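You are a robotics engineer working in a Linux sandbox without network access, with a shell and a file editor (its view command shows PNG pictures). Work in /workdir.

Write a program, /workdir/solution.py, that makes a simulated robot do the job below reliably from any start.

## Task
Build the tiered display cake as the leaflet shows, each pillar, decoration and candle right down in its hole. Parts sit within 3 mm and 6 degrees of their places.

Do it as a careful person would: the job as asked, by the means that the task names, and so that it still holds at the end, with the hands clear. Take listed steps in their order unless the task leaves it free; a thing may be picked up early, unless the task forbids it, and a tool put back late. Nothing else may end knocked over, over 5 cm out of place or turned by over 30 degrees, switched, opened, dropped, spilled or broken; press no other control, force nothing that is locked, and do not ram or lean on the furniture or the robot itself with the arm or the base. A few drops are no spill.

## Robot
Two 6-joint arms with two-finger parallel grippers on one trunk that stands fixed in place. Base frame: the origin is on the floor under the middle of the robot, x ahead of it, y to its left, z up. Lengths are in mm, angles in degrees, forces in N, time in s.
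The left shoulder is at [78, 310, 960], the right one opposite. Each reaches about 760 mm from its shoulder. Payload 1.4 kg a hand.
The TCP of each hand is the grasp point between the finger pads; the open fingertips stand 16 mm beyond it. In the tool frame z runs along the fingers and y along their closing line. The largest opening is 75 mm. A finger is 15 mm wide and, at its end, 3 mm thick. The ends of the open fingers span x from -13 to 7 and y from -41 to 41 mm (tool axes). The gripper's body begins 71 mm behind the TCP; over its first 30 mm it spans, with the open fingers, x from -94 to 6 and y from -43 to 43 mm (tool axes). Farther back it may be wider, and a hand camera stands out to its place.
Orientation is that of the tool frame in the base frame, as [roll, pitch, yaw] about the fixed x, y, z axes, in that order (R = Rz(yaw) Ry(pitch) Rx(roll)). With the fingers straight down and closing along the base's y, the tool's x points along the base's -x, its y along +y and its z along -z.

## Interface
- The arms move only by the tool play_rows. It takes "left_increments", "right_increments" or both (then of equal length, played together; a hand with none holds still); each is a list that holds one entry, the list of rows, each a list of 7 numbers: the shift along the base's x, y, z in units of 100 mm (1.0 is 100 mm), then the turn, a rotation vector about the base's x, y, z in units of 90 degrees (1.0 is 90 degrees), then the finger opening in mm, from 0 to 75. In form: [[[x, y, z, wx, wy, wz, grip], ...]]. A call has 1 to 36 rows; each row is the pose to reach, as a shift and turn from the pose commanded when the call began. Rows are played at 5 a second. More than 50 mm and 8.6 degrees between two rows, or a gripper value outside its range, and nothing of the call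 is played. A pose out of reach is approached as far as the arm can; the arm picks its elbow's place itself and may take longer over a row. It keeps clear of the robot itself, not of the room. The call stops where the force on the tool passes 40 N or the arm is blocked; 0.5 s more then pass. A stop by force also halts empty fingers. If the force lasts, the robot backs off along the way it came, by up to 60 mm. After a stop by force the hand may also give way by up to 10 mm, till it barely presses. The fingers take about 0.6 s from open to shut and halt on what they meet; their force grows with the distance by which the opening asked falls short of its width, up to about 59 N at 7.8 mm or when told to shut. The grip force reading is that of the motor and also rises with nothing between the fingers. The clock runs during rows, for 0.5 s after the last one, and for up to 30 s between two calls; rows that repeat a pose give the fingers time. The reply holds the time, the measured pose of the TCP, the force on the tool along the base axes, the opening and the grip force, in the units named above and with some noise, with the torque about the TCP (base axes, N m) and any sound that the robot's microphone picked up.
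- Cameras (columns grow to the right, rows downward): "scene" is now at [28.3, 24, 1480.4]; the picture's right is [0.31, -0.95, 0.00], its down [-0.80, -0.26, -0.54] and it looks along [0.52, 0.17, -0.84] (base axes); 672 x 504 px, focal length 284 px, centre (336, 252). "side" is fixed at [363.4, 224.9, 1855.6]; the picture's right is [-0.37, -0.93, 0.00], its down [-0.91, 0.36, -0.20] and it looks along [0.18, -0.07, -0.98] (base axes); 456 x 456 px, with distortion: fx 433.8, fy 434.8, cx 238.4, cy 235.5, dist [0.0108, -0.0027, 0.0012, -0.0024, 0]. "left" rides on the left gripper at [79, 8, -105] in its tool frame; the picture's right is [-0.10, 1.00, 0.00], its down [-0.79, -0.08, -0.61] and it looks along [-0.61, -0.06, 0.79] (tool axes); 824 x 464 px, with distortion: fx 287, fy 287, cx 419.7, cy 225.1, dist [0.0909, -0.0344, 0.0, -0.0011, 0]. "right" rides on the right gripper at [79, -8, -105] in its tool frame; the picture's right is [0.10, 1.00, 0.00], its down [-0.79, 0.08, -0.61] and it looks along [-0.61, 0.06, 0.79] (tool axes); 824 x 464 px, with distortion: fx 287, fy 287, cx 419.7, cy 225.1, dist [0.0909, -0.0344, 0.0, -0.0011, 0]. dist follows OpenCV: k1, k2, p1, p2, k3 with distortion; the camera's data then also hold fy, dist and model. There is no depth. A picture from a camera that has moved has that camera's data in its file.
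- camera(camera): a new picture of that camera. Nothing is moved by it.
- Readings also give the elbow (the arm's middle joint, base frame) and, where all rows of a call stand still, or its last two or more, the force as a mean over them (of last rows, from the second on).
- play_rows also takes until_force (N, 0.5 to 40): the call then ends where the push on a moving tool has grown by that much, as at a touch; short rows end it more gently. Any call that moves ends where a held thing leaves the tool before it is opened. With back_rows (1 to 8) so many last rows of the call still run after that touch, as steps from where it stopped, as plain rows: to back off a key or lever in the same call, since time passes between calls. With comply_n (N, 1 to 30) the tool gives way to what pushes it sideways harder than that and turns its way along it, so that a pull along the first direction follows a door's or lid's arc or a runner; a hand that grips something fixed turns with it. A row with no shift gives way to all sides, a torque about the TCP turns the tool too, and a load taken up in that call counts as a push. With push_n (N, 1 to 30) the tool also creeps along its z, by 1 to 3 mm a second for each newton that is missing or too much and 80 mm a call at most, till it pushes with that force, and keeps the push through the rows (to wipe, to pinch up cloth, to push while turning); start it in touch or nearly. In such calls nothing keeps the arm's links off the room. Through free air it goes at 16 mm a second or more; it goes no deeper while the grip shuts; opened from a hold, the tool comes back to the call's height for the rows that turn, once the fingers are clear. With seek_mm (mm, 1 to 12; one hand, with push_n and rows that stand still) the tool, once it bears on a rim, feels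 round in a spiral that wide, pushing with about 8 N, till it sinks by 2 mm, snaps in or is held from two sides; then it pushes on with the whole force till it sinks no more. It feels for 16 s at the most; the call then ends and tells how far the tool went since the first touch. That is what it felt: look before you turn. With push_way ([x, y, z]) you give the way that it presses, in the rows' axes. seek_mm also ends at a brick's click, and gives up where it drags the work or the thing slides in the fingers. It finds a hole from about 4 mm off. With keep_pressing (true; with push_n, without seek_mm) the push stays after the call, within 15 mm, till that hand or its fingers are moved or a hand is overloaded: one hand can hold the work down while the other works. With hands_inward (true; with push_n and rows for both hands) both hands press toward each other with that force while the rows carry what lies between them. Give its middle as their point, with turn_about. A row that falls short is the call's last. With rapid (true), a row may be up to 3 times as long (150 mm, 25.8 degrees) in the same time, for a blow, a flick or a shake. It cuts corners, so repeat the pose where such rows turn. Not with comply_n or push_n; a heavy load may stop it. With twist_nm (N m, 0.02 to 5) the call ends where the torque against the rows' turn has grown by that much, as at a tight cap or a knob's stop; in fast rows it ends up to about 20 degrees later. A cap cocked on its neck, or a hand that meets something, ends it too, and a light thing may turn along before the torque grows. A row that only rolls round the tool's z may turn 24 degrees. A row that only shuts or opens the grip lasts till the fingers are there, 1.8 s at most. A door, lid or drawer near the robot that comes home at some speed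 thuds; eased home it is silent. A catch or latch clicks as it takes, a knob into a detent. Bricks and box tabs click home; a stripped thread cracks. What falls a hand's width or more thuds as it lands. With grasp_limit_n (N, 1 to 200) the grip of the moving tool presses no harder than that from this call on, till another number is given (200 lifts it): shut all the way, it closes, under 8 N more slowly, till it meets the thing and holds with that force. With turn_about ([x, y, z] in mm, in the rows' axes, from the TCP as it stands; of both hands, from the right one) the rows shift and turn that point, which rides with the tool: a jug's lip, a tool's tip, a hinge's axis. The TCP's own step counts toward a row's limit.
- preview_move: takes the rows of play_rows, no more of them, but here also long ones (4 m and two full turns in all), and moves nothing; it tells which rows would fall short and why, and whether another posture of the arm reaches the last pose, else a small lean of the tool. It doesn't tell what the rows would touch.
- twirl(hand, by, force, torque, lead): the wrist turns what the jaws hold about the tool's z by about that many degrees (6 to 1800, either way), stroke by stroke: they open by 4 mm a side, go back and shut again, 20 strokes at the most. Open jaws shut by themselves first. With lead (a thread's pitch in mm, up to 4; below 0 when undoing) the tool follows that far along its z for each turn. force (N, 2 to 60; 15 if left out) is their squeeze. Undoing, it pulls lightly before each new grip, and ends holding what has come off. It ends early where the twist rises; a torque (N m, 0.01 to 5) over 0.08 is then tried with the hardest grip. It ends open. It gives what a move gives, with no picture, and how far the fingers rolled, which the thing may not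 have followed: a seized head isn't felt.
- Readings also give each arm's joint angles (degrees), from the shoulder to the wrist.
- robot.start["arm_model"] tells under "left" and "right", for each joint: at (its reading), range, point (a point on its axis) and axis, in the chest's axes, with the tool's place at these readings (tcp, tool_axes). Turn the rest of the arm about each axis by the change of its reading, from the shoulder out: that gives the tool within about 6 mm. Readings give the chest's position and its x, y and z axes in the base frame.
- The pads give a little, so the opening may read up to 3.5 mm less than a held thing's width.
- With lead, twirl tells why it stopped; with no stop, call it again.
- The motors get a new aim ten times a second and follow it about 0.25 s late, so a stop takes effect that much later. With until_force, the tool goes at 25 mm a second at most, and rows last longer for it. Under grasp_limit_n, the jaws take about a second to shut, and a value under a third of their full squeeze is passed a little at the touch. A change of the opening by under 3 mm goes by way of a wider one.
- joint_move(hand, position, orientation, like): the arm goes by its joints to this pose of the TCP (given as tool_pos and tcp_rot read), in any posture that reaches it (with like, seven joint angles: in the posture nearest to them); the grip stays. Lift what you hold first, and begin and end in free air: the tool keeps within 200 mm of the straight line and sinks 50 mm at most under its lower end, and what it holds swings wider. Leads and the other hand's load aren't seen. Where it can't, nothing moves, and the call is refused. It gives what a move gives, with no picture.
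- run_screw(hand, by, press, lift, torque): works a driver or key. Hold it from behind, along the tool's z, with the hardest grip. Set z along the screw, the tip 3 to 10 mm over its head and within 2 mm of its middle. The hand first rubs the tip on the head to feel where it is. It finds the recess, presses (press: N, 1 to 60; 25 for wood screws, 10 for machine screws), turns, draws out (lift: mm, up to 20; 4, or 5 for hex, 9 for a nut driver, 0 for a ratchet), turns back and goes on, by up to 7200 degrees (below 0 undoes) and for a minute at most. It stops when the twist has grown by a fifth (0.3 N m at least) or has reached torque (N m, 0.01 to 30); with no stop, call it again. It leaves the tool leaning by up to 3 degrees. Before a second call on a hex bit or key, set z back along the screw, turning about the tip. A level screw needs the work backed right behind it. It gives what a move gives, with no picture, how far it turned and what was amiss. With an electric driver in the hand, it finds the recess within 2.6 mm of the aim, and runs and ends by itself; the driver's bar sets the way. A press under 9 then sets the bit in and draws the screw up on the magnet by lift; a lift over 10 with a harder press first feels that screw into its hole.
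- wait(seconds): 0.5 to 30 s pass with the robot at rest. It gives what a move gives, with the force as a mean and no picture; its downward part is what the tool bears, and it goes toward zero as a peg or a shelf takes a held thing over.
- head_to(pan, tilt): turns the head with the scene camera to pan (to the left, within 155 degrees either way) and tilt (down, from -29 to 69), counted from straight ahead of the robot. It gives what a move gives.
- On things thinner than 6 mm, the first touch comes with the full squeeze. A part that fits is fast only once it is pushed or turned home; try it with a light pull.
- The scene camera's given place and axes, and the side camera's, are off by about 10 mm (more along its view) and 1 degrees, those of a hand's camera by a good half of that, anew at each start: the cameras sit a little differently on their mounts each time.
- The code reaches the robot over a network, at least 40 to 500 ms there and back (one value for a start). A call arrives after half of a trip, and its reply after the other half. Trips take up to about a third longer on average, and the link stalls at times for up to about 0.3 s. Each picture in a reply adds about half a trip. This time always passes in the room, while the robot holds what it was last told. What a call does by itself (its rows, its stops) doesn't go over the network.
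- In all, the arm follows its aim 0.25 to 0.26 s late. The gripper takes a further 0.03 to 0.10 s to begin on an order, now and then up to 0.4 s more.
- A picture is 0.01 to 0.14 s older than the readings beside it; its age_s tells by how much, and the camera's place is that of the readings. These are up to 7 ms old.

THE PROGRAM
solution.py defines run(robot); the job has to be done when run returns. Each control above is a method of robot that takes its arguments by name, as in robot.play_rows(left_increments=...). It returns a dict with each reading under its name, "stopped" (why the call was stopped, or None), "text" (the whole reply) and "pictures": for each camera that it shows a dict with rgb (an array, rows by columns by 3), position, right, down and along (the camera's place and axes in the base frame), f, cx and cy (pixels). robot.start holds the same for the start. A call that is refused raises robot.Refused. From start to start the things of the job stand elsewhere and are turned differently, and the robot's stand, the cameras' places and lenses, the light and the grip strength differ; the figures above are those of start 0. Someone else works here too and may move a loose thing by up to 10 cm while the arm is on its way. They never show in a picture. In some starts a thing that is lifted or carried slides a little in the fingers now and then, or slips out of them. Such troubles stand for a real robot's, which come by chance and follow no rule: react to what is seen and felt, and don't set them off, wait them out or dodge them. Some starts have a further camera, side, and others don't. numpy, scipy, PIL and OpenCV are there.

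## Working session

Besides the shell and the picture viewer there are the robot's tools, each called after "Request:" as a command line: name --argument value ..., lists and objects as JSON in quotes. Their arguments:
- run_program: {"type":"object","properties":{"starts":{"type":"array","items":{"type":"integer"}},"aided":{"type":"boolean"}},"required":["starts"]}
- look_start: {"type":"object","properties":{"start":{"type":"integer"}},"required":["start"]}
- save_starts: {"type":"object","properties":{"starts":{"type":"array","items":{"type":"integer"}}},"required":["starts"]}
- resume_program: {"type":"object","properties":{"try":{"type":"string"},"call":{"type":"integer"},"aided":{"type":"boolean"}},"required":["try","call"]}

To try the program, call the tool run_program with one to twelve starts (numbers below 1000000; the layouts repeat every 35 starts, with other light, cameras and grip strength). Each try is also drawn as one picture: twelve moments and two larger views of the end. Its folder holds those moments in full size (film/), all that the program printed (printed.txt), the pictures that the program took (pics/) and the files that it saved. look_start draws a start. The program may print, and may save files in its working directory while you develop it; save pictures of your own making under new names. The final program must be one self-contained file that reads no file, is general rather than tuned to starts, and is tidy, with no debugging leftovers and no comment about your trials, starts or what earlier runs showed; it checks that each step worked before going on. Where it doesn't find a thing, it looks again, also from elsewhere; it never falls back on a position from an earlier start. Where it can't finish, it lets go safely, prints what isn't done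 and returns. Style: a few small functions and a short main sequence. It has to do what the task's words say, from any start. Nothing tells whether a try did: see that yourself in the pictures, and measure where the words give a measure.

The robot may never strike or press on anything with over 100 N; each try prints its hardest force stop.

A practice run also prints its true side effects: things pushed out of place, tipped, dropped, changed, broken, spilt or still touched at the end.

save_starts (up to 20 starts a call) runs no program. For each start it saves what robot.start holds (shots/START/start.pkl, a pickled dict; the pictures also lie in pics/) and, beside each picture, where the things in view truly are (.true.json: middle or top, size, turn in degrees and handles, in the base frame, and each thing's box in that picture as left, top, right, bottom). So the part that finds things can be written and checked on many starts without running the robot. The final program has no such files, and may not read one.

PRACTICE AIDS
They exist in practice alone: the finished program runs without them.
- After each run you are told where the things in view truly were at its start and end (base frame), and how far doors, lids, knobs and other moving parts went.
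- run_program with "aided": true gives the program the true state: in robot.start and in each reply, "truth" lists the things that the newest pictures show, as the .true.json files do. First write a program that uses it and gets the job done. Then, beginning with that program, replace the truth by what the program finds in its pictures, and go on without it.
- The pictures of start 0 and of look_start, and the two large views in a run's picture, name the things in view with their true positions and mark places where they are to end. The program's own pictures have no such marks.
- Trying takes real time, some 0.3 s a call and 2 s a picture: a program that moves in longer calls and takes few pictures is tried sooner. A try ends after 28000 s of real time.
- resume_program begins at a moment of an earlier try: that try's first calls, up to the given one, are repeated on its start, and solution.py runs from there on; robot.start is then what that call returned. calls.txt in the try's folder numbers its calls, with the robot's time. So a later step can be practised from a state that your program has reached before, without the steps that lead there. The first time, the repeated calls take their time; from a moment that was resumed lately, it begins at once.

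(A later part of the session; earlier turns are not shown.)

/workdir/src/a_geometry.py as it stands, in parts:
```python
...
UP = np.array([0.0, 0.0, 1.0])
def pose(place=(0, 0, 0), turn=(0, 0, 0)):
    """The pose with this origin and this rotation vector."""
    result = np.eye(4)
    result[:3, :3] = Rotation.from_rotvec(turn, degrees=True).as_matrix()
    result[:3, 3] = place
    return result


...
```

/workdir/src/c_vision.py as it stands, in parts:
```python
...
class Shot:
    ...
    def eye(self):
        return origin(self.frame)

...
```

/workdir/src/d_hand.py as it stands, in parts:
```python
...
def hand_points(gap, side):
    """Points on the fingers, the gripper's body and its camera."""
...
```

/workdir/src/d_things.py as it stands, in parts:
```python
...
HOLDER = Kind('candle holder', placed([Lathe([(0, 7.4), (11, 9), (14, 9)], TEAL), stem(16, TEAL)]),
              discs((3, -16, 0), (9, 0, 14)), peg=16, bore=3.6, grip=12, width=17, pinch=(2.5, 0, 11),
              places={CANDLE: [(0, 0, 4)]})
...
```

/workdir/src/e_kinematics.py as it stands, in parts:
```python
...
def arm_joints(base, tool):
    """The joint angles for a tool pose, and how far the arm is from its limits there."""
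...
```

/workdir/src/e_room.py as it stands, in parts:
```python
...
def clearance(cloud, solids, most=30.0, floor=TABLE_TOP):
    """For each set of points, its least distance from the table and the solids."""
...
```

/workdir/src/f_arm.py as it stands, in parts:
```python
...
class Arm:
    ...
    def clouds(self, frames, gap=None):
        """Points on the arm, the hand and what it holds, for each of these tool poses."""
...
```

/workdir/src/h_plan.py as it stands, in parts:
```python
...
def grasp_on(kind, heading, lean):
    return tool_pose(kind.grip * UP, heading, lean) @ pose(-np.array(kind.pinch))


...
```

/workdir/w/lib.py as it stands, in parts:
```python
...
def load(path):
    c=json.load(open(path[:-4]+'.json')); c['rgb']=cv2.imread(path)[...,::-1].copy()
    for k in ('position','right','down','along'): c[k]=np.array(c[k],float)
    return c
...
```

```bash
cd /workdir; cat src/b_shapes.py src/c_vision.py src/d_hand.py
```

```text
# ---------------------------------------------------------------- shapes
# A shape gives its outline as seen from an eye: rows of point, tangent, outward
# direction and colour. A colour is a mix of red, green and blue that is high inside.

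DARK = (-0.4, -0.5, -0.2)
LIGHT = (0.3, 0.4, 0.3)
GOLD = (0.15, 0.85, -1.0)
RED = (1.0, -2.0, 0.6)
GREEN = (-1.0, 1.0, -0.4)
TEAL = (-1.0, 0.6, 0.4)
PURPLE = (0.0, -1.0, 1.0)
PINK = (0.9, -1.6, 0.7)
WOOD = (1.2, 0.0, -1.4)


def outline_rows(points, tangents, outward, colour):
    return np.hstack(np.broadcast_arrays(points, tangents, outward, np.asarray(colour, float)))


class Ring:
    """A level circle drawn on a surface, such as the mouth of a hole."""

    def __init__(self, centre, radius, colour, outward=None, spacing=1.2):
        radial = circle(int(np.clip(2 * np.pi * radius / spacing, 20, 120)))
        self.rows = outline_rows(np.add(centre, radius * radial), np.cross(UP, radial),
                                 radial if outward is None else outward, colour)

    def outline(self, eye):
        return self.rows


class Edges:
    """Straight edges, each given as (from, to, outward)."""

    def __init__(self, edges, colour, spacing=4.0):
        rows = []
        for start, end, outward in edges:
            along = np.subtract(end, start)
            count = max(1, int(length(along) / spacing))
            points = start + np.outer((np.arange(count) + 0.5) / count, along)
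            rows.append(outline_rows(points, unit(along), outward, colour))
        self.rows = np.vstack(rows)

    def outline(self, eye):
        return self.rows


class Slab:
    """A polygon, given anticlockwise, that is drawn out between two heights."""

    def __init__(self, corners, low, high, colour, spacing):
        corners = np.c_[corners, np.zeros(len(corners))]
        ahead = np.roll(corners, -1, 0)
        self.rows = Edges([(a, b, np.cross(unit(b - a), UP)) for a, b in zip(corners, ahead)], colour, spacing).rows
        self.low, self.high = low, high

    def outline(self, eye):
        rows = self.rows.copy()
        facing = ((eye - rows[:, :3]) * rows[:, 6:9]).sum(1) > 0
        rows[:, 2] = np.where(facing == (2 * eye[2] > self.low + self.high), self.low, self.high)
        return rows


class Lathe:
    """A solid of revolution, given from the bottom up as (height, radius)."""

    def __init__(self, profile, colour, spacing=1.5):
        self.z, self.r = np.array(profile, float).T
        self.colour = colour
        self.middle = UP * (self.z[0] + self.z[-1]) / 2
        self.bound = np.hypot(self.z - self.middle[2], self.r).max()
        rise, spread = np.diff(self.z), np.diff(self.r)
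        normals = unit(np.c_[rise, -spread])
        flank = []
        for i in np.flatnonzero(rise > 0.2):
            count = max(1, round(np.hypot(rise[i], spread[i]) / spacing))
            for share in (np.arange(count) + 0.5) / count:
                flank.append((self.z[i] + share * rise[i], self.r[i] + share * spread[i], *normals[i]))
        self.flank = np.array(flank)
        corners = unit(np.vstack([(0, -1), normals]) + np.vstack([normals, (0, 1)]))
        rims = []
        for z, r, (out, up) in zip(self.z, self.r, corners):
            radial = circle(int(np.clip(2 * np.pi * r / spacing, 8, 120)))
            rims.append(outline_rows(r * radial + z * UP, np.cross(UP, radial), out * radial + up * UP, colour or DARK))
        self.rims = np.vstack(rims)

    def outline(self, eye):
        if self.colour is None:
            return np.zeros((0, 12))
        z, r, out, up = self.flank.T
        cosine = (r * out - (eye[2] - z) * up) / (out * max(np.hypot(*eye[:2]), 1e-6))
        rows = [self.rims]
        for side in (-1, 1):
            angle = np.arctan2(eye[1], eye[0]) + side * np.arccos(np.clip(cosine, -1, 1))
            radial = np.c_[np.cos(angle), np.sin(angle), 0 * angle]
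            normal = radial * out[:, None] + np.outer(up, UP)
            rows.append(outline_rows(radial * r[:, None] + np.outer(z, UP), np.cross(normal, np.cross(UP, radial)),
                                     normal, self.colour)[abs(cosine) < 1])
        rows = np.vstack(rows)
        return rows[~self.hides(eye, eye + 3 * (rows[:, :3] + 0.2 * rows[:, 6:9] - eye))]

    def hides(self, eye, points):
        """Whether the solid lies between the eye and each point."""
        keep = np.diff(self.z) > 1e-3
        z0, z1, r0, r1 = self.z[:-1][keep], self.z[1:][keep], self.r[:-1][keep], self.r[1:][keep]
        way = points - eye
        climb = np.where(abs(way[:, 2:]) < 1e-6, 1e-6, way[:, 2:])
        ends = (z0 - eye[2]) / climb, (z1 - eye[2]) / climb
        first, last = np.maximum(np.minimum(*ends), 0), np.minimum(np.maximum(*ends), 1)
        slope = (r1 - r0) / (z1 - z0)
        radius, growth = r0 + slope * (eye[2] - z0), slope * climb
        a = (way[:, :2] ** 2).sum(1, keepdims=True) - growth ** 2
        b = (way[:, :2] @ eye[:2])[:, None] - radius * growth
        c = eye[:2] @ eye[:2] - radius ** 2
        nearest = np.clip(-b / np.where(a > 1e-9, a, 1e-9), first, last)
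        gap = np.min([(a * t + 2 * b) * t + c for t in (first, nearest, last)], axis=0)
        return ((gap < 0) & (first < last)).any(1)


class Block:
    """A convex solid that hides what is behind it."""

    def __init__(self, corners):
        corners = np.array(corners, float)
        self.planes = ConvexHull(corners).equations
        self.middle = corners.mean(0)
        self.bound = np.linalg.norm(corners - self.middle, axis=1).max()

    def outline(self, eye):
        return np.zeros((0, 12))

    def hides(self, eye, points):
        height = self.planes[:, :3] @ eye + self.planes[:, 3]
        climb = (points - eye) @ self.planes[:, :3].T
        crossing = -height / np.where(abs(climb) < 1e-9, 1e-9, climb)
        enter = np.where(climb < 0, crossing, 0).max(1)
        leave = np.where(climb >= 0, crossing, 1).min(1)
        return np.maximum(enter, 0) < np.minimum(leave, 1)


def box_corners(xs, ys, zs):
    return np.array([(x, y, z) for x in xs for y in ys for z in zs], float)


def placed(shapes, frame=np.eye(4)):
    """A model is a list of (shape, pose)."""
    return [(shape, frame) for shape in shapes]


def moved(model, frame):
    return [(shape, frame @ local) for shape, local in model]


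# ---------------------------------------------------------------- vision

def camera_pose(picture):
    """Where a picture's own data put its camera."""
    left, _, right = np.linalg.svd(np.array([picture[axis] for axis in ('right', 'down', 'along')]).T)
    frame = pose(picture['position'])
    frame[:3, :3] = left @ right
    return frame


class Shot:
    """A picture and the pose of its camera."""

    def __init__(self, picture, frame, balance=1.0):
        self.rgb = picture['rgb'].astype(np.float32) * np.float32(balance)
        self.smooth = cv2.GaussianBlur(self.rgb, (0, 0), 0.7)
        self.frame = frame
        self.focal = np.array([picture['f'], picture.get('fy', picture['f'])])
        self.centre = np.array([picture['cx'], picture['cy']])
        self.dist = np.array(picture.get('dist', np.zeros(5)), float)
        self.size = np.array(self.rgb.shape[1::-1])

    @property
    def eye(self):
        return origin(self.frame)

    def project(self, points):
        local = (np.atleast_2d(points) - self.eye) @ self.frame[:3, :3]
        x, y = (local[:, :2] / np.maximum(local[:, 2:], 1e-3)).T
        k1, k2, p1, p2, _ = self.dist
        square = np.minimum(x * x + y * y, 3.2)
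        scale = 1 + k1 * square + k2 * square ** 2
        bent = np.c_[x * scale + 2 * p1 * x * y + p2 * (square + 2 * x * x),
                     y * scale + p1 * (square + 2 * y * y) + 2 * p2 * x * y]
        return bent * self.focal + self.centre

    def rays(self, pixels):
        plain = (np.array(pixels, float).reshape(-1, 1, 2) - self.centre) / self.focal
        plain = cv2.undistortPoints(plain, np.eye(3), self.dist).reshape(-1, 2)
        return unit(np.c_[plain, np.ones(len(plain))] @ self.frame[:3, :3].T)

    def on_level(self, pixels, height):
        rays = self.rays(pixels)
        return self.eye + rays * ((height - self.eye[2]) / np.minimum(rays[:, 2:], -1e-3))

    def shows(self, pixels, margin=3):
        return ((pixels > margin) & (pixels < self.size - 1 - margin)).all(-1)

    def colours(self, pixels):
        flat = np.ascontiguousarray(pixels, np.float32).reshape(len(pixels), -1, 2)
        found = cv2.remap(self.smooth, flat, None, cv2.INTER_LINEAR, borderMode=cv2.BORDER_REPLICATE)
        return found.reshape(*pixels.shape[:-1], 3)


def hidden(eye, points, model, owners=-1):
    """Which points lie behind a solid of the model, other than their own."""
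    result, rays = np.zeros(len(points), bool), unit(points - eye)
    for index, (shape, frame) in enumerate(model):
        if hasattr(shape, 'hides'):
            middle = apply(frame, shape.middle) - eye
            near = (middle @ middle - (rays @ middle) ** 2 < shape.bound ** 2) & ~result & (owners != index)
            if near.any():
                back = inverse(frame)
                result[near] = shape.hides(apply(back, eye), apply(back, points[near]))
    return result


def visible_outline(shot, model, screens=()):
    """Points on the model's visible outline, with their pixels, outward normals and colours."""
    rows, owners = [], []
    for index, (shape, frame) in enumerate(model):
        local = shape.outline(apply(inverse(frame), shot.eye))
        rows.append(np.c_[apply(frame, local[:, :3]), local[:, 3:6] @ frame[:3, :3].T,
                          local[:, 6:9] @ frame[:3, :3].T, local[:, 9:]])
        owners += [index] * len(local)
    rows, owners = np.vstack(rows), np.array(owners, int)
    inside = shot.shows(shot.project(rows[:, :3]), 5)
    rows, owners = rows[inside], owners[inside]
    probes = rows[:, :3] + 1.5 * unit(shot.eye - rows[:, :3])
    rows = rows[~hidden(shot.eye, probes, [*model, *screens], owners)]
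    points = rows[:, :3]
    pixels = shot.project(points)
    tangents = unit(shot.project(points + 0.1 * rows[:, 3:6]) - pixels)
    normals = np.c_[tangents[:, 1], -tangents[:, 0]]
    normals *= np.sign(((shot.project(points + 0.1 * rows[:, 6:9]) - pixels) * normals).sum(1, keepdims=True))
    return points, pixels, normals, rows[:, 9:]


def edge_profiles(shot, pixels, normals, colours, offsets):
    """How sharply each point's colour falls off, at these offsets along its normal."""
    spots = pixels[:, None] + offsets[None, :, None] * normals[:, None]
    fall = shot.colours(spots - normals[:, None]) - shot.colours(spots + normals[:, None])
    return np.einsum('nkc,nc->nk', fall, colours)


def find_edges(shot, pixels, normals, colours, reach):
    """The offset and strength of the best edge near each outline point."""
    offsets = np.arange(-reach, reach + 0.1, 0.5)
    fall = edge_profiles(shot, pixels, normals, colours, offsets)
    peaks = (fall[:, 1:-1] >= fall[:, :-2]) & (fall[:, 1:-1] > fall[:, 2:])
    score = peaks * fall[:, 1:-1] * np.exp(-0.7 * (offsets[1:-1] / reach) ** 2)
    best, row = score.argmax(1) + 1, np.arange(len(fall))
    before, at, after = fall[row, best - 1], fall[row, best], fall[row, best + 1]
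    finer = np.clip(0.5 * (before - after) / np.minimum(before - 2 * at + after, -1e-6), -1, 1)
    return offsets[best] + 0.5 * finer, np.where(score.max(1) > 0, at, 0)


def best_shift(shot, pixels, normals, colours, reach):
    """The shift in the picture that lays most of an outline on edges of its colour."""
    pick = np.linspace(0, len(pixels) - 1, min(len(pixels), 260)).astype(int)
    pixels, normals, colours = pixels[pick], normals[pick], colours[pick]
    centre = np.zeros(2)
    for span, stride in ((reach, 3.0), (3, 1.0)):
        line = np.arange(-span, span + 0.1, stride)
        shifts = centre + np.stack(np.meshgrid(line, line), -1).reshape(-1, 2)
        spots, across = pixels[:, None] + shifts[None], normals[:, None] * (stride + 0.5)
        fall = np.einsum('nkc,nc->nk', shot.colours(spots - across) - shot.colours(spots + across), colours)
        centre = shifts[np.clip(fall, -8, 30).sum(0).argmax()]
    return centre


def pixel_jacobian(shot, points, pixels, frame):
    """How the pixels move with each of the six parts of a nudge of the frame."""
    motions = [np.broadcast_to(axis, points.shape) for axis in np.eye(3)]
    motions += [np.radians(np.cross(axis, points - origin(frame))) for axis in np.eye(3)]
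    return np.stack([(shot.project(points + 0.01 * motion) - pixels) / 0.01 for motion in motions], -1)


def spread(place, tilt, yaw):
    """The covariance of a guessed pose."""
    return np.diag(np.r_[np.broadcast_to(place, 3), tilt, tilt, yaw].astype(float) ** 2)


def carried(doubt, pivot, frame):
    """A covariance given at a pivot, as it tells on a frame that rides with it."""
    lever = np.eye(6)
    lever[:3, 3:] = np.radians(np.cross(np.eye(3), origin(frame) - origin(pivot))).T
    return lever @ doubt @ lever.T


@dataclass
class Fit:
    frame: np.ndarray
    share: float        # of the visible outline that lies on edges
    count: int          # of the outline's visible points

    @property
    def worth(self):
        return self.share * min(1, self.count / 60)


def slide_onto(shot, model, frame, doubt, screens, reach):
    """The pose near this one that a shift of the whole outline in the picture suggests."""
    points, pixels, normals, colours = visible_outline(shot, moved(model, frame), screens)
    if len(points) < 12:
        return frame
    mean = pixel_jacobian(shot, points, pixels, frame).mean(0)
    gain = doubt @ mean.T @ np.linalg.inv(mean @ doubt @ mean.T + np.eye(2))
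    return nudged(frame, gain @ best_shift(shot, pixels, normals, colours, reach))


class Evidence:
    """A model's visible outline, set against the nearest edges in a picture."""

    def __init__(self, shot, model, screens, reach):
        self.shot = shot
        self.points, self.pixels, self.normals, colours = visible_outline(shot, model, screens)
        self.offsets, self.strength = np.zeros((2, len(self.points)))
        if len(self.points):
            self.offsets, self.strength = find_edges(shot, self.pixels, self.normals, colours, reach)

    def jacobian(self, frame):
        """How the outline moves across itself with each of the six parts of a nudge of a frame."""
        return np.einsum('nik,ni->nk', pixel_jacobian(self.shot, self.points, self.pixels, frame), self.normals)

    def matches(self):
        pixels_per_mm = self.shot.focal[0] / ((self.points - self.shot.eye) @ self.shot.frame[:3, 2])
        return (self.strength > 5) & (abs(self.offsets) < np.maximum(1.3, 0.8 * pixels_per_mm))


def robust_step(evidence, jacobian, prior, back, reach):
    """The step that best lays the outlines on their edges, against the pull back to the guess."""
    offsets = np.concatenate([item.offsets for item in evidence])
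    trust = np.clip((np.concatenate([item.strength for item in evidence]) - 3) / 12, 0, 1)
    step = np.zeros(len(prior))
    for scale in (reach / 2, reach / 3, reach / 4, reach / 4):
        weights = trust / (1 + ((offsets - jacobian @ step) / scale) ** 2) ** 2 / (2 + 2 * scale ** 2)
        step = np.linalg.solve(prior + jacobian.T @ (jacobian * weights[:, None]),
                               prior @ back + jacobian.T @ (weights * offsets))
    return step


def fit(shot, model, guess, doubt, screens=(), search=0, reaches=(10, 7, 5, 3.5, 2.5, 2.5), start=None):
    """Moves a model from its guessed pose till its outline lies on the picture's edges."""
    frame = guess if start is None else start
    if search:
        frame = slide_onto(shot, model, frame, doubt, screens, search)
    for reach in reaches:
        seen = Evidence(shot, moved(model, frame), screens, reach)
        if len(seen.points) < 12:
            return Fit(guess, 0.0, 0)
        step = robust_step([seen], seen.jacobian(frame), np.linalg.inv(doubt), step_between(frame, guess), reach)
        frame = nudged(frame, step)
    return Fit(frame, seen.matches().mean(), len(seen.points))


def fit_widely(shot, model, guess, doubt, screens, search):
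    """The best of several fits, begun at the guess and at poses strewn round it."""
    best, chance = fit(shot, model, guess, doubt, screens, search=15), np.random.default_rng(0)
    for attempt in range(6):
        if best.share > (0.8 if attempt < 3 else 0.6):
            break
        strewn = chance.multivariate_normal(np.zeros(6), doubt) * min(attempt, 0.75)
        start = nudged(best.frame if best.share > 0.4 else guess, strewn)
        found = fit(shot, model, guess, doubt, screens, search, (18, 14, 10, 7, 5, 3.5, 2.5, 2.5), start)
        if found.worth > best.worth + 0.01:
            best = found
    return best


def fit_turn(shot, model, frame, doubt, screens, span):
    """Fits a nearly round model anew, from the turn at which most of its outline lies on edges."""
    def score(turned):
        _, pixels, normals, colours = visible_outline(shot, moved(model, turned), screens)
        return find_edges(shot, pixels, normals, colours, 2)[1].clip(0, 25).mean() if len(pixels) else 0
    best = max((frame @ upright((0, 0, 0), turn) for turn in np.arange(-span, span + 1, 2.5)), key=score)
    return fit(shot, model, best, doubt, screens, reaches=(5, 3.5, 2.5, 2.5))


def best_in_tile(shot, model, frame, side, stride):
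    """The score and pose of the best level shift of a model within a square round a pose."""
    points, _, normals, colours = visible_outline(shot, moved(model, frame))
    if len(points) < 30:
        return 0.0, frame
    pick = np.linspace(0, len(points) - 1, min(len(points), 120)).astype(int)
    line = np.arange(-side / 2, side / 2, stride)
    shifts = box_corners(line, line, [0])
    spots = shot.project((points[pick, None] + shifts).reshape(-1, 3)).reshape(len(pick), -1, 2)
    across = normals[pick, None] * max(1.2, 0.6 * stride * shot.focal[0] / length(origin(frame) - shot.eye))
    fall = np.einsum('nkc,nc->nk', shot.colours(spots - across) - shot.colours(spots + across), colours[pick])
    scores = (np.clip(fall, -8, 24) * shot.shows(spots)).mean(0)
    return scores.max(), shifted(frame, shifts[scores.argmax()])


def search(shot, model, frames, doubt, screens=(), side=160, stride=5):
    """The best fit of a model in the squares round these poses."""
    tiles = sorted((best_in_tile(shot, model, frame, side, stride) for frame in frames), key=lambda tile: -tile[0])
    fits = [fit(shot, model, frame, doubt, screens, reaches=(5, 4, 3, 2.5, 2)) for _, frame in tiles[:5]]
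    return max(fits, key=lambda found: found.worth)


# ---------------------------------------------------------------- the hand
# In the tool frame; y counts outward from a finger's pad.

FINGER_BACK = [(6.1, 0, 15.8), (6.3, 2.6, 16), (6.4, 7.5, -11.3), (6.5, 23.5, -49.4)]
FINGER_PAD = [(6.1, 0, 15.8), (-4.7, 0, 16.2), (-16.6, 0, 2.1), (-44.6, 0, -37.8)]
FINGER_SOLIDS = [
    [(7, -0.4, 16.8), (7, 3.4, 16.8), (-5.3, -0.4, 16.8), (-5.3, 3.4, 16.8),
     (7, -0.4, -11.3), (7, 8.3, -11.3), (-27, -0.4, -11.3), (-27, 8.3, -11.3)],
    [(7, -0.4, -11.3), (7, 8.3, -11.3), (-27, -0.4, -11.3), (-27, 8.3, -11.3),
     (7, -0.4, -54), (7, 26.5, -54), (-59, -0.4, -54), (-59, 26.5, -54)],
    [(x, y, z) for x, z in ((7, -54), (-59, -54), (7, -71), (-94, -71)) for y in (-0.4, 26.5)]]
PALM = box_corners((-94, 9), (-50, 50), (-60, -105))
TIP = np.array([6.3, 0.0, 16.0])        # the lowest point of leaning fingers


def on_finger(points, side, gap):
    return (np.array(points, float) + (0, gap / 2, 0)) * (1, side, 1)


def finger_edges(gap):
    edges = []
    for side in (-1, 1):
        back, pad = on_finger(FINGER_BACK, side, gap), on_finger(FINGER_PAD, side, gap)
        edges += [(back[0], back[1], (1, 0, 1))]
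        edges += [(a, b, (0, side, 0)) for a, b in zip(back[1:], back[2:])]
        edges += [(a, b, (0, -side, 0)) for a, b in zip(pad, pad[1:])]
    return placed([Edges(edges, DARK, 1.0)])


def hand_solids(gap):
    return placed([Block(on_finger(solid, side, gap)) for solid in FINGER_SOLIDS for side in (-1, 1)] + [Block(PALM)])


def box_points(spans, spacing):
    """Points on the faces of a box."""
    points = box_corners(*(np.linspace(*span, 2 + int((span[1] - span[0]) / spacing)) for span in spans))
    return points[((points == points.min(0)) | (points == points.max(0))).any(1)]


def hand_points(gap, side):
    """Points on the fingers, the gripper's body and its camera."""
    finger = []
    for z in (16, 13, 10, 6, 2, -3, -8, -14, -20, -27, -35, -44, -53, -62):
        far = np.interp(z, (-71, -53, -37.8, 2.1, 16), (-94, -57, -44.6, -16.6, -4.7))
        thick = np.interp(z, (-53, -11.3, 16), (25, 7.5, 2.6))
        finger += [(x, y, z) for x in np.linspace(6.4, far, 5) for y in (0, thick)] + [(6.4, thick / 2, z)]
    y = 8 if side == 'left' else -8
    return np.vstack([on_finger(finger, 1, gap), on_finger(finger, -1, gap),
                      box_points(((-97, 9), (-46, 46), (-101, -61)), 20),
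                      box_points(((-77, -11), (-33, 33), (-200, -101)), 30),
                      box_points(((64, 98), (y - 17, y + 17), (-127, -91)), 14),
                      np.linspace((0, y, -135), (70, y, -115), 7)])


def camera_on_tool(picture, stated, gap):
    """The hand camera's true pose on the tool, from where it sees the open fingers."""
    shot, model = Shot(picture, stated), finger_edges(gap)
    fits = [fit(shot, model, pose(depth * stated[:3, 2]), spread(7, 0.5, 0.5), search=40,
                reaches=(14, 10, 7, 5, 3, 2, 2)) for depth in (0, -8, 8)]
    best = max(fits, key=lambda found: found.share)
    return inverse(best.frame) @ stated, best.share
```

```bash
cd /workdir; cat w/dev.py w/dry.py w/sum.sh w/log.sh w/resume.sh w/ed.py w/jo_fit3.py w/jo_data.py
```

```text
import pickle, time, base64, os, traceback
_T0=time.time(); _C=[0]; _CLK=[0]
def LOG(*a):
    with np.printoptions(suppress=True,precision=1,linewidth=200,floatmode='fixed'): print(*[('%.2f'%x if isinstance(x,float) else x) for x in a],file=open('log.txt','a'))
_N=[0]
def SEEN(shot,model,screens,name,at):
    _N[0]+=1; pix=visible_outline(shot,model,screens)[1]
    pickle.dump(dict(name=name,rgb=cv2.imencode('.jpg',shot.rgb.astype(np.uint8)[...,::-1],[1,97])[1],frame=shot.frame,focal=shot.focal,centre=shot.centre,dist=shot.dist,pix=pix,frames=[at]),open('seen%04d.pkl'%_N[0],'wb')); LOG('      #%d'%_N[0])
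class _Counted:
    def __init__(s,r): s.r=r; s.start=r.start; s.Refused=r.Refused
    def __getattr__(s,n):
        def f(**k):
            _C[0]+=1; out=getattr(s.r,n)(**k); _CLK[0]=out.get('time_s',_CLK[0])
            if out.get('stopped'): LOG('STOPPED',_C[0],out['stopped'])
            if n=='play_rows' and 'short by' in out['text']: LOG('SHORT',_C[0],[l for l in out['text'].splitlines() if 'short by' in l])
            for l in out['text'].splitlines():
                if n!='preview_move' and any(w in l.lower() for w in ('sound','heard','thud','click')): LOG('SOUND',_C[0],l)
            if 0 and 'sound' in out and out['sound']: LOG('SOUND',_C[0],out['sound'])
            return out
        return f
_KINDS=lambda:{k.name:k for k in globals().values() if isinstance(k,Kind)}
def CHECK(world,name):
    every=[]
    for t in world.things+[c for a in world.arms for c in a.children]:
        every+=[m for m in t.family() if m not in every]
    ix=lambda p: None if p is None else p.side if isinstance(p,Arm) else every.index(p)
    st=dict(call=_C[0],things=[(t.kind.name,t.local,ix(t.parent)) for t in every],roots=[every.index(t) for t in world.things],
        arms=[{k:v for k,v in vars(a).items() if k not in('robot','children','root','reply')} for a in world.arms],
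        rest={k:v for k,v in vars(world).items() if k not in('robot','left','right','arms','things')})
    pickle.dump(st,open('state%04d.pkl'%_C[0],'wb')); LOG('CHECK',name,'call',_C[0],'sim',_CLK[0],'real %.0f cpu %.0f'%(time.time()-_T0,time.process_time()))
RESUME=None
def START(robot):
    if not RESUME: return World(_Counted(robot))
    st=pickle.loads(base64.b64decode(RESUME)); W=World.__new__(World); W.robot=_Counted(robot); _C[0]=st['call']; W.arms=[]
    for d in st['arms']:
        a=Arm.__new__(Arm); vars(a).update(d,robot=W.robot,children=[]); W.arms.append(a)
    W.left,W.right=W.arms=tuple(W.arms); K=_KINDS(); every=[Thing(K[n]) for n,_,_ in st['things']]
    for t,(n,l,p) in zip(every,st['things']):
        t.local=l; t.parent=None if p is None else getattr(W,p) if isinstance(p,str) else every[p]
        if t.parent: t.parent.children.append(t)
    W.things=[every[i] for i in st['roots']]; vars(W).update(st['rest']); return W
"""dry run of a solution file on a fake robot with perfect vision: dry.py FILE LAYOUT [faults]"""
import sys,os,pickle,numpy as np,tempfile,time
src=open(sys.argv[1]).read(); s=int(sys.argv[2]); faults=sys.argv[3:]
lay=pickle.load(open('/workdir/w/lay.pkl','rb'))[s]; start=pickle.load(open(f'/workdir/shots/{s}/start.pkl','rb'))
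os.makedirs('/tmp/dry',exist_ok=True); os.chdir('/tmp/dry'); os.system('rm -f /tmp/dry/*')
exec(compile(src,sys.argv[1],'exec'),globals())
def SEEN(*a): pass
class Fake:
    class Refused(Exception): pass
    def __init__(r):
        r.start=start; r.T={}; r.gap={}; r.M={}; r.n=0; r.width=0
        for side in ('left','right'):
            T=pose(start[side+'_tool_pos']); T[:3,:3]=Rotation.from_euler('xyz',start[side+'_tcp_rot'],degrees=True).as_matrix()
            r.T[side]=T; r.gap[side]=75.; r.M[side]=inverse(T)@camera_pose(start['pictures'][side])
    def reply(r):
        r.n+=1; out=dict(stopped=None,text='',time_s=r.n,pictures={})
        for side,T in r.T.items():
            out[side+'_tool_pos']=origin(T).tolist(); out[side+'_tcp_rot']=Rotation.from_matrix(T[:3,:3]).as_euler('xyz',degrees=True).tolist()
            out[side+'_finger_gap']=r.gap[side]; out[side+'_finger_force']=0.; out[side+'_contact_force']=[0,0,0]
        return out
    def play_rows(r,left_increments=None,right_increments=None,**k):
        for side,rows in (('left',left_increments),('right',right_increments)):
            if rows:
                a=np.array(rows[0]); assert 1<=len(a)<=36 and np.isfinite(a).all() and 0<=a[:,6].min() and a[:,6].max()<=75
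                fr=[r.T[side]]+[nudged(r.T[side],row[:6]*np.repeat([100,90],3)) for row in a]
                for p,q in zip(fr,fr[1:]): d=step_between(p,q); assert length(d[:3])<=50 and length(d[3:])<=8.6,d
                r.T[side]=fr[-1]; r.gap[side]=max(a[-1,6],r.width)
        return r.reply()
    def wait(r,seconds): return r.reply()
    def head_to(r,pan,tilt): return r.reply()
    def camera(r,camera):
        p=dict(start['pictures'][camera])
        if camera in r.T: C=r.T[camera]@r.M[camera]; p.update(position=origin(C),right=C[:3,0],down=C[:3,1],along=C[:3,2])
        return dict(stopped=None,text='',pictures={camera:p})
R=Fake(); FRICTION=FRICTION*0.01
def find_edges(shot,pixels,normals,colours,reach): return np.zeros(len(pixels)),np.full(len(pixels),20.)
def best_shift(*a): return np.zeros(2)
def fit_turn(shot,model,frame,*a): return Fit(frame,1,100)
def table_edge(*a): return 320.
def survey(world,things):
    for t,k in zip(things,('cake','pink','small','L','R')): t.put(upright((*origin(lay[k])[:2],740+t.kind.stand),yaw_of(lay[k])),None); world.things.append(t)
Arm.dip=lambda self,d: self.move(shifted(self.frame,-d*UP)); Arm.drift=lambda self,p: np.zeros(3)
_grasp=grasp
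def grasp(world,arm,part,hold): R.width=part.kind.width-.5; return _grasp(world,arm,part,hold)
for f in faults: exec(open('/workdir/w/'+f).read())
t=time.time(); run(R); print('calls',R.n,'cpu %.0f'%(time.time()-t))
#!/bin/bash
# sum.sh RUNPREFIX : notable events per start
for d in /workdir/runs/$1*; do b=$(basename $d); echo "== $b: $(grep -c SEATED $d/log.txt) seated; $(grep CHECK $d/log.txt | tail -1)"; /workdir/w/log.sh $b | awk '/^PLAN/{p=$2 $3; n++} /TROUBLE|STOP|SHORT|SOUND|PUSHED|DRAWN|NOTE/{print " " n " " p ": " $0}' | cut -c1-170 | head -${2:-14}; done
#!/bin/bash
# log.sh RUN : log with picture numbers joined to their lines
d=$(ls -d /workdir/runs/$1 2>/dev/null || ls -d /workdir/runs/$1* | tail -1); awk '/^      #/{printf " %s",$1; next}{printf "%s%s",(NR>1?"\n":""),$0}END{print ""}' $d/log.txt | sed 's/  */ /g; s/\[ /[/g'
#!/bin/bash
# resume.sh RUN CALL [extra]: build with that state
cd /workdir; w/build.sh $3; python3 - "$1" "$2" <<'PY'
import sys,glob,base64
f=sorted(glob.glob('/workdir/runs/%s*'%sys.argv[1]))[0]+'/state%04d.pkl'%int(sys.argv[2])
s=open('/workdir/solution.py').read().replace('RESUME=None','RESUME=%r'%base64.b64encode(open(f,'rb').read())); open('/workdir/solution.py','w').write(s)
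PY
def sub(f,a,b,n=1):
    f='/workdir/src/'+f.replace('.py','')+'.py'; s=open(f).read(); assert s.count(a)>=1,(f,a); open(f,'w').write(s.replace(a,b) if n==0 else s.replace(a,b,n))
def between(f,a,b,new):
    f='/workdir/src/'+f.replace('.py','')+'.py'; s=open(f).read(); i=s.index(a); j=s.index(b,i) if b else len(s); open(f,'w').write(s[:i]+new+s[j:])
from cases import *
import json
from scipy.optimize import least_squares
np.set_printoptions(suppress=True,precision=1,linewidth=220)
D=pickle.load(open('jo.pkl','rb'))
def racks(start):
    T=json.load(open(sorted(glob.glob('/workdir/shots/%d/pics/*.true.json'%(start%35)))[1]))['things']; out={}
    for name,part,K,P in(('high rack','cake pillar',HIGH_RACK,PILLAR),('low rack','cake candle',LOW_RACK,CANDLE)):
        ps=[t for t in T if t['name']==part]; yaw=ps[0]['yaw']+90
        c=np.mean([t['centre'] for t in ps],0); loc=np.mean(K.places[P],0)
        o=c-apply(upright((0,0,0),yaw),loc); out[name]=upright((*o[:2],740+K.stand),yaw)
    return out

base=np.array([60.,300,960])
for name,every in D.items():
    R=racks(int(name[9:]))
    obs=[o for o in every if o['side']=='left' and o['lead']]
    names=['cake','high rack','low rack']; first={n:[o for o in obs if o['thing']==n][0]['at'] for n in names}
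    Q=[arm_joints(base,o['reading'])[0] for o in obs]
    def res(x):
        r=[]
        for o,q in zip(obs,Q):
            k=names.index(o['thing']); p=x[6+3*k:9+3*k]
            true=nudged(R.get(o['thing'],first['cake']),np.r_[p[:2],0,0,0,p[2]])@inverse(o['at'])@o['est']
            r.append(step_between(shifted(arm_tool(base,q+x[:6]),x[15]*UP),true)*(1,1,1,3,3,3))
        return np.r_[np.ravel(r),x[0]*100,x[1:6]/3,x[6:15]/300,x[15]/10]
    s=least_squares(res,np.zeros(16)); x=s.x
    r=s.fun[:6*len(obs)].reshape(-1,6)/(1,1,1,3,3,3)
    print(name[4:],'rms',np.sqrt((r**2).mean(0))[:3],'d',x[1:6],'z %.1f'%x[15],'high-true',x[9:12],'low-true',x[12:15])
from cases import *
import json,sys
def small(im): return cv2.resize(im,(26,15),interpolation=cv2.INTER_AREA).astype(float).ravel()
def collect(d):
    pics=[]
    for f in sorted(glob.glob(d+'/pics/*_*.json')):
        side=f.split('_')[-1][:-5]
        if side in('left','right'):
            j=json.load(open(f)); c=np.eye(4); c[:3,:3]=np.c_[j['right'],j['down'],j['along']]; c[:3,3]=j['position']
            pics.append((side,c,small(cv2.imread(f[:-4]+'png'))))
    M=np.array([p[2] for p in pics])
    L=open(d+'/log.txt').read().splitlines(); out=[]; W=None; step=0
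    for i,l in enumerate(L):
        if l.startswith('CHECK'):
            W=restore(d+'/state%04d.pkl'%int(re.search(r'call (\d+)',l).group(1)))
            if L[i-1].startswith('SEATED') and 'bell' not in l:
                lead=[x for x in L[:i] if 'PLAN' in x][-1]
                for a in W.arms:
                    if ' %s/'%a.side[0] in [x for x in L[:i] if x.startswith('  adjust')][-1]:
                        out.append(dict(step=step,side=a.side,lead=a.side in lead,thing='cake',reading=a.reading,est=a.frame,at=W.things[0].frame))
            step+=1
        if l.startswith('  adjust') and 'rack' in l and W and 'large' not in l:
            s=pickle.load(open(d+'/seen%04d.pkl'%int(L[i+1].strip()[1:]),'rb'))
            k=abs(M-small(cv2.imdecode(s['rgb'],1))).sum(1).argmin(); side,c,_=pics[k]; a=getattr(W,side)
            rack=W.things[3 if 'high' in l else 4]; part=s['frames'][0]
            nxt=[x for x in L[i:] if x.startswith('CHECK')][0]
            R=restore(d+'/state%04d.pkl'%int(re.search(r'call (\d+)',nxt).group(1))).things[3 if 'high' in l else 4]
            if L[i+2].strip().startswith('settle'):
                out.append(dict(step=step,side=side,lead=True,thing=rack.kind.name,reading=c@inverse(a.mount),est=s['frame']@inverse(a.camera),at=R.frame))
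    return out
if __name__=='__main__':
    from multiprocessing import Pool
    ds=sorted(glob.glob('/workdir/runs/028*'))
    with Pool(4) as p: D=dict(zip(map(os.path.basename,ds),p.map(collect,ds)))
    pickle.dump(D,open('jo.pkl','wb')); print({k:len(v) for k,v in D.items()})
```

```bash
cd /workdir/w; cp -r ../src /workdir/w/src_028; cat cases.py | head -40; cat lib.py | head -30; python3 - <<'E'
import pickle
s=pickle.load(open('/workdir/shots/0/start.pkl','rb'))
for j in s['arm_model']['left']['joints'] if isinstance(s['arm_model']['left'],dict) and 'joints' in s['arm_model']['left'] else [s['arm_model']['left']]: print(j)
E
ls /workdir/runs | tail -20; ls /workdir/runs/029_start10 | head
```

```text
"""test cases: pictures with a known world"""
from lib import *
import re
KINDS={k.name:k for k in list(globals().values()) if isinstance(k,Kind)}
def restore(path):
    st=pickle.load(open(path,'rb')); W=World.__new__(World); W.robot=None; W.arms=[]
    for d in st['arms']:
        a=Arm.__new__(Arm); vars(a).update(d,robot=None,children=[]); W.arms.append(a)
    W.left,W.right=W.arms=tuple(W.arms); every=[Thing(KINDS[n]) for n,_,_ in st['things']]
    for t,(n,l,p) in zip(every,st['things']):
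        t.local=l; t.parent=None if p is None else getattr(W,p) if isinstance(p,str) else every[p]
        if t.parent: t.parent.children.append(t)
    W.things=[every[i] for i in st['roots']]; vars(W).update(st['rest']); return W
def cases(prefix):
    for d in sorted(glob.glob(f'/workdir/runs/{prefix}*')):
        L=open(d+'/log.txt').read().splitlines()
        for i,l in enumerate(L):
            if l.startswith('SEATED') and L[i+1].startswith('CHECK') and L[i-2].strip().startswith('#'):
                call=int(re.search(r'call (\d+)',L[i+1]).group(1)); adj=L[i-3]
                for k,m in enumerate(re.finditer(r'([lr])/large tier ([\d.]+)',adj)):
                    if float(m.group(2))>0.55:
                        W=restore(d+'/state%04d.pkl'%call); n=int(L[i-2+k].strip()[1:])
                        yield os.path.basename(d),n,W,(W.left if m.group(1)=='l' else W.right),seen(os.path.basename(d),n),k==0
import glob,json,pickle,sys,os,time
_src=''.join(open(f).read() for f in sorted(glob.glob('/workdir/src/[a-y]_*.py')))
exec(compile(_src,'src','exec'),globals())
from scipy.optimize import least_squares
np.set_printoptions(suppress=True,linewidth=200,precision=2)
def load(path):
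    c=json.load(open(path[:-4]+'.json')); c['rgb']=cv2.imread(path)[...,::-1].copy()
    for k in ('position','right','down','along'): c[k]=np.array(c[k],float)
    return c
def draw(shot,pts,box=None,sc=3,cols=((0,255,0),(255,0,255),(0,255,255),(255,255,0)),rot=True,label=None):
    """pts: list of pixel arrays; box in upright coordinates"""
    im=np.clip(shot.rgb,0,255).astype(np.uint8)[...,::-1]
    if rot: im=im[::-1,::-1]; pts=[shot.size-1-p for p in pts]
    if box is None:
        a=np.vstack(pts); box=[*np.maximum(a.min(0)-15,0).astype(int),*np.minimum(a.max(0)+15,shot.size).astype(int)]
    im=cv2.resize(np.ascontiguousarray(im[box[1]:box[3],box[0]:box[2]]),None,fx=sc,fy=sc,interpolation=cv2.INTER_CUBIC)
    for k,p in enumerate(pts):
        for u in (p-box[:2]+.5)*sc-.5: cv2.circle(im,tuple(int(v) for v in np.round(u*8)),8 if sc>=2 else 5,cols[k%len(cols)],-1,cv2.LINE_AA,3)
    if label: cv2.putText(im,str(label),(3,14),0,0.5,(0,255,255),1)
    return im
def sheet(ims,out='/workdir/w/a.png',width=1800):
    rows=[[]]; w=0
    for i in ims:
        i=i[:,:width]
        if w+i.shape[1]>width: rows.append([]); w=0
        rows[-1].append(i); w+=i.shape[1]
    R=[]
    for r in rows:
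        h=max(i.shape[0] for i in r); x=np.hstack([np.pad(i,((0,h-i.shape[0]),(0,0),(0,0))) for i in r]); R.append(x)
    W=max(x.shape[1] for x in R)
{'at': [-28.95, 5.57, 0.0, 90.19, 84.07, 90.35, -28.8], 'range': [[-148.0, 173.0], [-88.0, 118.0], [0.0, 0.0], [2.0, 175.0], [-88.0, 88.0], [2.0, 178.0], [-118.0, 118.0]], 'point': [[60.0, 300.0, -40.9], [77.5, 309.7, 0.0], [77.5, 309.7, 0.0], [99.9, 322.1, 262.8], [318.5, 443.0, 297.9], [353.2, 462.2, 224.0], [318.7, 443.4, 188.6]], 'axis': [[0.0, 0.0, -1.0], [-0.4841, 0.875, 0.0], [0.0, 0.0, 0.0], [-0.4841, 0.875, 0.0], [-0.4841, 0.875, 0.0], [0.875, 0.4841, 0.0029], [0.0004, -0.0068, 1.0]], 'slides': [False, False, False, False, False, False, False], 'tcp': [274.6, 444.1, 57.6], 'tool_axes': [[-1.0, -0.0027, 0.0004], [-0.0027, 1.0, 0.0068], [-0.0004, 0.0068, -1.0]]}
027_start53
027_start54
027_start55
027_start56
028_start10
028_start12
028_start14
028_start2
028_start3
028_start5
028_start50
028_start52
028_start53
028_start54
028_start55
028_start56
029_start10
030_start50
031_start3
031_start50
calls.txt
film
film.png
pics
prev.pkl
printed.txt
solution.py
```

```bash
cd /workdir/w; cat > t.py <<'E'
from cases import *
prev=pickle.load(open('/workdir/runs/029_start10/prev.pkl','rb'))
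print(len(prev)); 
base=np.array([60.,300,960])
for prism in [(155,160,10,0,835),(150,160,10,0,835),(160,160,10,0,835)]:
    T=[(np.eye(4),[(45,170,40,600,1500),prism])]
    good=[];bad=[]
    for goal,j,text in prev:
        c=clearance(clouds([goal],hand_points(75,'left')),T,60,floor=0)[0]
        (good if 'every row' in text else bad).append((c,j[2]))
    good=np.array(good);bad=np.array(bad)
    print(prism,len(good),len(bad),'good min',np.sort(good[:,0])[:8],'bad max',bad[np.argsort(-bad[:,0])][:10].tolist())
s=pickle.load(open('/workdir/shots/0/start.pkl','rb'))
T=pose(s['left_tool_pos']); T[:3,:3]=Rotation.from_euler('xyz',s['left_tcp_rot'],degrees=True).as_matrix()
print(arm_joints(base,T), s['left_joint angles'])
E
python3 t.py; grep -h "PLAN candle holder" /workdir/runs/028*/log.txt | head -48
```

```text
325
(155, 160, 10, 0, 835) 284 41 good min [ 6.86  7.71  8.76  9.59 10.15 11.75 12.99 14.  ] bad max [[60.0, 153.10848093619637], [60.0, 153.10479109002463], [60.0, 150.18911043355413], [60.0, 153.88269607530304], [60.0, 153.29434448357952], [60.0, 150.25747847687705], [60.0, 150.91742238332566], [35.518161288245096, 147.27001300222733], [34.74083245133681, 152.37036964108157], [19.707400928417815, 150.83031889289396]]
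(150, 160, 10, 0, 835) 284 41 good min [ 7.71  8.22 13.76 13.97 13.98 15.15 16.72 18.23] bad max [[60.0, 153.10848093619637], [60.0, 153.10479109002463], [60.0, 150.18911043355413], [60.0, 153.88269607530304], [60.0, 153.29434448357952], [60.0, 150.25747847687705], [60.0, 150.91742238332566], [36.73783601546797, 147.27001300222733], [34.74083245133681, 152.37036964108157], [21.747272807489622, 150.83031889289396]]
(160, 160, 10, 0, 835) 284 41 good min [ 2.92  3.76  5.15  6.19  7.71  8.45  9.59 10.47] bad max [[60.0, 153.10848093619637], [60.0, 153.10479109002463], [60.0, 150.18911043355413], [60.0, 153.88269607530304], [60.0, 153.29434448357952], [60.0, 150.25747847687705], [60.0, 150.91742238332566], [34.82595546539843, 147.27001300222733], [34.74083245133681, 152.37036964108157], [17.33890528143646, 150.83031889289396]]
(array([28.95,  5.56, 76.39, 97.86,  0.35, 28.75]), np.float64(-8.577103196333852)) [-29.0, 5.6, 0.0, 90.2, 84.1, 90.4, -28.8]
PLAN candle holder left [ 25.0 -45.0   0.0   9.8   1.7] [ 459.3 -120.5  766.0]
REPLAN candle holder left [ 25.0 -37.5   0.0   9.6   1.7] [ 459.8 -134.4  766.0]
PLAN candle holder right [50.0 15.0 90.0  9.8  8.6] [ 460.0 -179.4  766.0]
PLAN candle holder left [ 50.0 -45.0 -82.5   9.8   6.8] [ 452.2 -224.7  766.0]
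PLAN candle holder left [ 60.0 -52.5   0.0  10.1   9.0] [ 452.6 -270.0  766.0]
PLAN candle holder left [ 20.0 -45.0   0.0   9.4   4.2] [438.6 -86.6 766.0]
REPLAN candle holder left [ 20.0 -45.0   0.0   9.4   4.2] [ 408.9 -102.1  766.0]
PLAN candle holder right [50.0 30.0 90.0  9.8  8.5] [ 401.8 -151.0  766.0]
PLAN candle holder left [ 45.0 -52.5 -90.0   9.7   8.4] [ 387.5 -239.4  766.0]
PLAN candle holder left [ 45.0 -45.0   0.0   9.7   8.3] [ 398.8 -192.2  766.0]
PLAN candle holder left [ 30.0 -45.0   0.0   9.4  -0.1] [ 480.3 -108.5  766.0]
REPLAN candle holder left [ 25.0 -45.0   0.0   9.8   1.7] [463.0 -94.0 766.0]
PLAN candle holder right [55.0 15.0 90.0  9.9  8.8] [ 454.0 -190.5  766.0]
PLAN candle holder left [ 45.0 -45.0 -90.0   9.7   8.4] [ 453.6 -143.5  766.0]
PLAN candle holder left [ 55.0 -52.5   0.0   9.9   8.7] [ 444.2 -229.2  766.0]
PLAN candle holder left [ 20.0 -45.0   0.0   9.4   4.2] [ 445.4 -118.2  766.0]
REPLAN candle holder left [ 20.0 -45.0   0.0   9.4   4.2] [ 427.4 -140.4  766.0]
PLAN candle holder right [55.0 22.5 90.0  9.9  8.8] [ 432.2 -190.1  766.0]
PLAN candle holder left [ 60.0 -60.0 -75.0  10.1   5.6] [ 432.8 -282.4  766.0]
PLAN candle holder left [ 45.0 -60.0   0.0   9.7   8.4] [ 432.2 -231.2  766.0]
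PLAN candle holder left [ 15.0 -82.5   0.0  10.2   6.7] [469.3  -7.3 766.0]
REPLAN candle holder left [ 15.0 -82.5   0.0  10.2   6.7] [455.9 -50.3 766.0]
PLAN candle holder right [60.0 15.0 82.5 10.1  7.3] [ 457.0 -155.7  766.0]
PLAN candle holder left [ 60.0 -45.0 -75.0  10.1   5.6] [455.5 -91.0 766.0]
REPLAN candle holder left [ 60.0 -52.5 -75.0  10.1   5.6] [ 451.4 -202.0  766.0]
PLAN candle holder left [ 45.0 -52.5   0.0   9.7   8.4] [ 443.7 -105.1  766.0]
PLAN candle holder left [ 15.0 -22.5   0.0   8.2   6.7] [434.3 -97.8 766.0]
REPLAN candle holder left [ 25.0 -22.5   0.0   9.8   1.7] [449.8 -91.3 766.0]
PLAN candle holder right [55.0 37.5 90.0  9.9  8.8] [ 440.0 -135.5  766.0]
PLAN candle holder left [ 45.0 -37.5 -82.5   9.7   6.6] [ 425.7 -186.0  766.0]
PLAN candle holder left [ 45.0 -37.5   0.0   9.7   8.4] [ 414.1 -225.0  766.0]
PLAN candle holder left [ 15.0 -60.0   0.0  10.2   6.7] [463.1 -84.7 766.0]
REPLAN candle holder left [ 10.0 -75.0   0.0  10.4   8.8] [429.0 -95.6 766.0]
PLAN candle holder left [ 15.0 -37.5   0.0   9.7   6.7] [476.5 -72.7 766.0]
REPLAN candle holder left [15.0 15.0  0.0  9.9  6.7] [457.8 -77.3 766.0]
PLAN candle holder right [60.0 22.5 90.0 10.1  9.1] [ 452.8 -175.4  766.0]
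PLAN candle holder left [ 60.0 -37.5 -75.0  10.1   5.6] [ 455.7 -122.7  766.0]
PLAN candle holder left [ 45.0 -45.0   0.0   9.7   8.4] [ 441.8 -222.9  766.0]
PLAN candle holder left [ 25.0 -37.5   0.0   9.6   1.7] [ 465.6 -117.8  766.0]
PLAN candle holder right [50.0 15.0 90.0  9.8  8.6] [ 468.5 -222.5  766.0]
PLAN candle holder left [ 45.0 -45.0 -82.5   9.7   6.5] [ 477.2 -175.5  766.0]
PLAN candle holder left [ 60.0 -52.5   0.0  10.1   9.0] [ 464.9 -269.4  766.0]
PLAN candle holder left [ 20.0 -30.0   0.0   9.5   4.2] [477.4 -68.6 766.0]
REPLAN candle holder left [ 20.0 -22.5   0.0   8.8   4.2] [474.0 -86.1 766.0]
PLAN candle holder right [60.0 22.5 90.0 10.1  9.1] [ 457.1 -188.8  766.0]
PLAN candle holder left [ 45.0 -37.5 -90.0   9.7   8.4] [ 468.3 -138.4  766.0]
PLAN candle holder left [ 45.0 -45.0   0.0   9.7   8.4] [ 445.0 -243.8  766.0]
PLAN candle holder left [ 20.0 -45.0   0.0   9.4   4.2] [469.9 -70.9 766.0]
```

```bash
cd /workdir/w; cat > t.py <<'E'
from cases import *
base=np.array([60.,300,960])
for y in (130,190,250):
  for x in (450,465,480):
    hole=np.array([x+43,y,943.]); row=[]
    for lean in (10,15,20,25,30):
        r=[]
        for lift in (0,24):
            j,s=arm_joints(base,pose(hole+lift*UP)@grasp_on(HOLDER,0,lean)); r.append(j[3])
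        row.append('%d: j4 %.0f/%.0f el %.0f'%(lean,*r,j[2]))
    print(x,y,' | '.join(row))
E
python3 t.py
```

```text
450 130 10: j4 103/108 el 8 | 15: j4 89/98 el 22 | 20: j4 79/86 el 38 | 25: j4 70/76 el 49 | 30: j4 62/68 el 59
465 130 10: j4 105/107 el 8 | 15: j4 94/104 el 8 | 20: j4 82/89 el 29 | 25: j4 72/79 el 43 | 30: j4 63/69 el 54
480 130 10: j4 104/106 el 8 | 15: j4 101/103 el 8 | 20: j4 86/95 el 16 | 25: j4 75/81 el 35 | 30: j4 65/71 el 48
450 190 10: j4 94/103 el 19 | 15: j4 84/91 el 36 | 20: j4 75/81 el 48 | 25: j4 67/72 el 58 | 30: j4 58/64 el 67
465 190 10: j4 100/108 el 8 | 15: j4 87/95 el 26 | 20: j4 77/84 el 41 | 25: j4 68/74 el 52 | 30: j4 60/65 el 62
480 190 10: j4 105/107 el 8 | 15: j4 92/103 el 8 | 20: j4 80/87 el 33 | 25: j4 70/76 el 46 | 30: j4 61/67 el 56
450 250 10: j4 91/99 el 29 | 15: j4 82/88 el 42 | 20: j4 73/79 el 53 | 25: j4 65/70 el 62 | 30: j4 57/62 el 71
465 250 10: j4 95/106 el 14 | 15: j4 85/91 el 34 | 20: j4 75/81 el 47 | 25: j4 66/72 el 57 | 30: j4 58/63 el 66
480 250 10: j4 103/107 el 8 | 15: j4 88/96 el 23 | 20: j4 77/84 el 39 | 25: j4 68/74 el 51 | 30: j4 59/65 el 61
```

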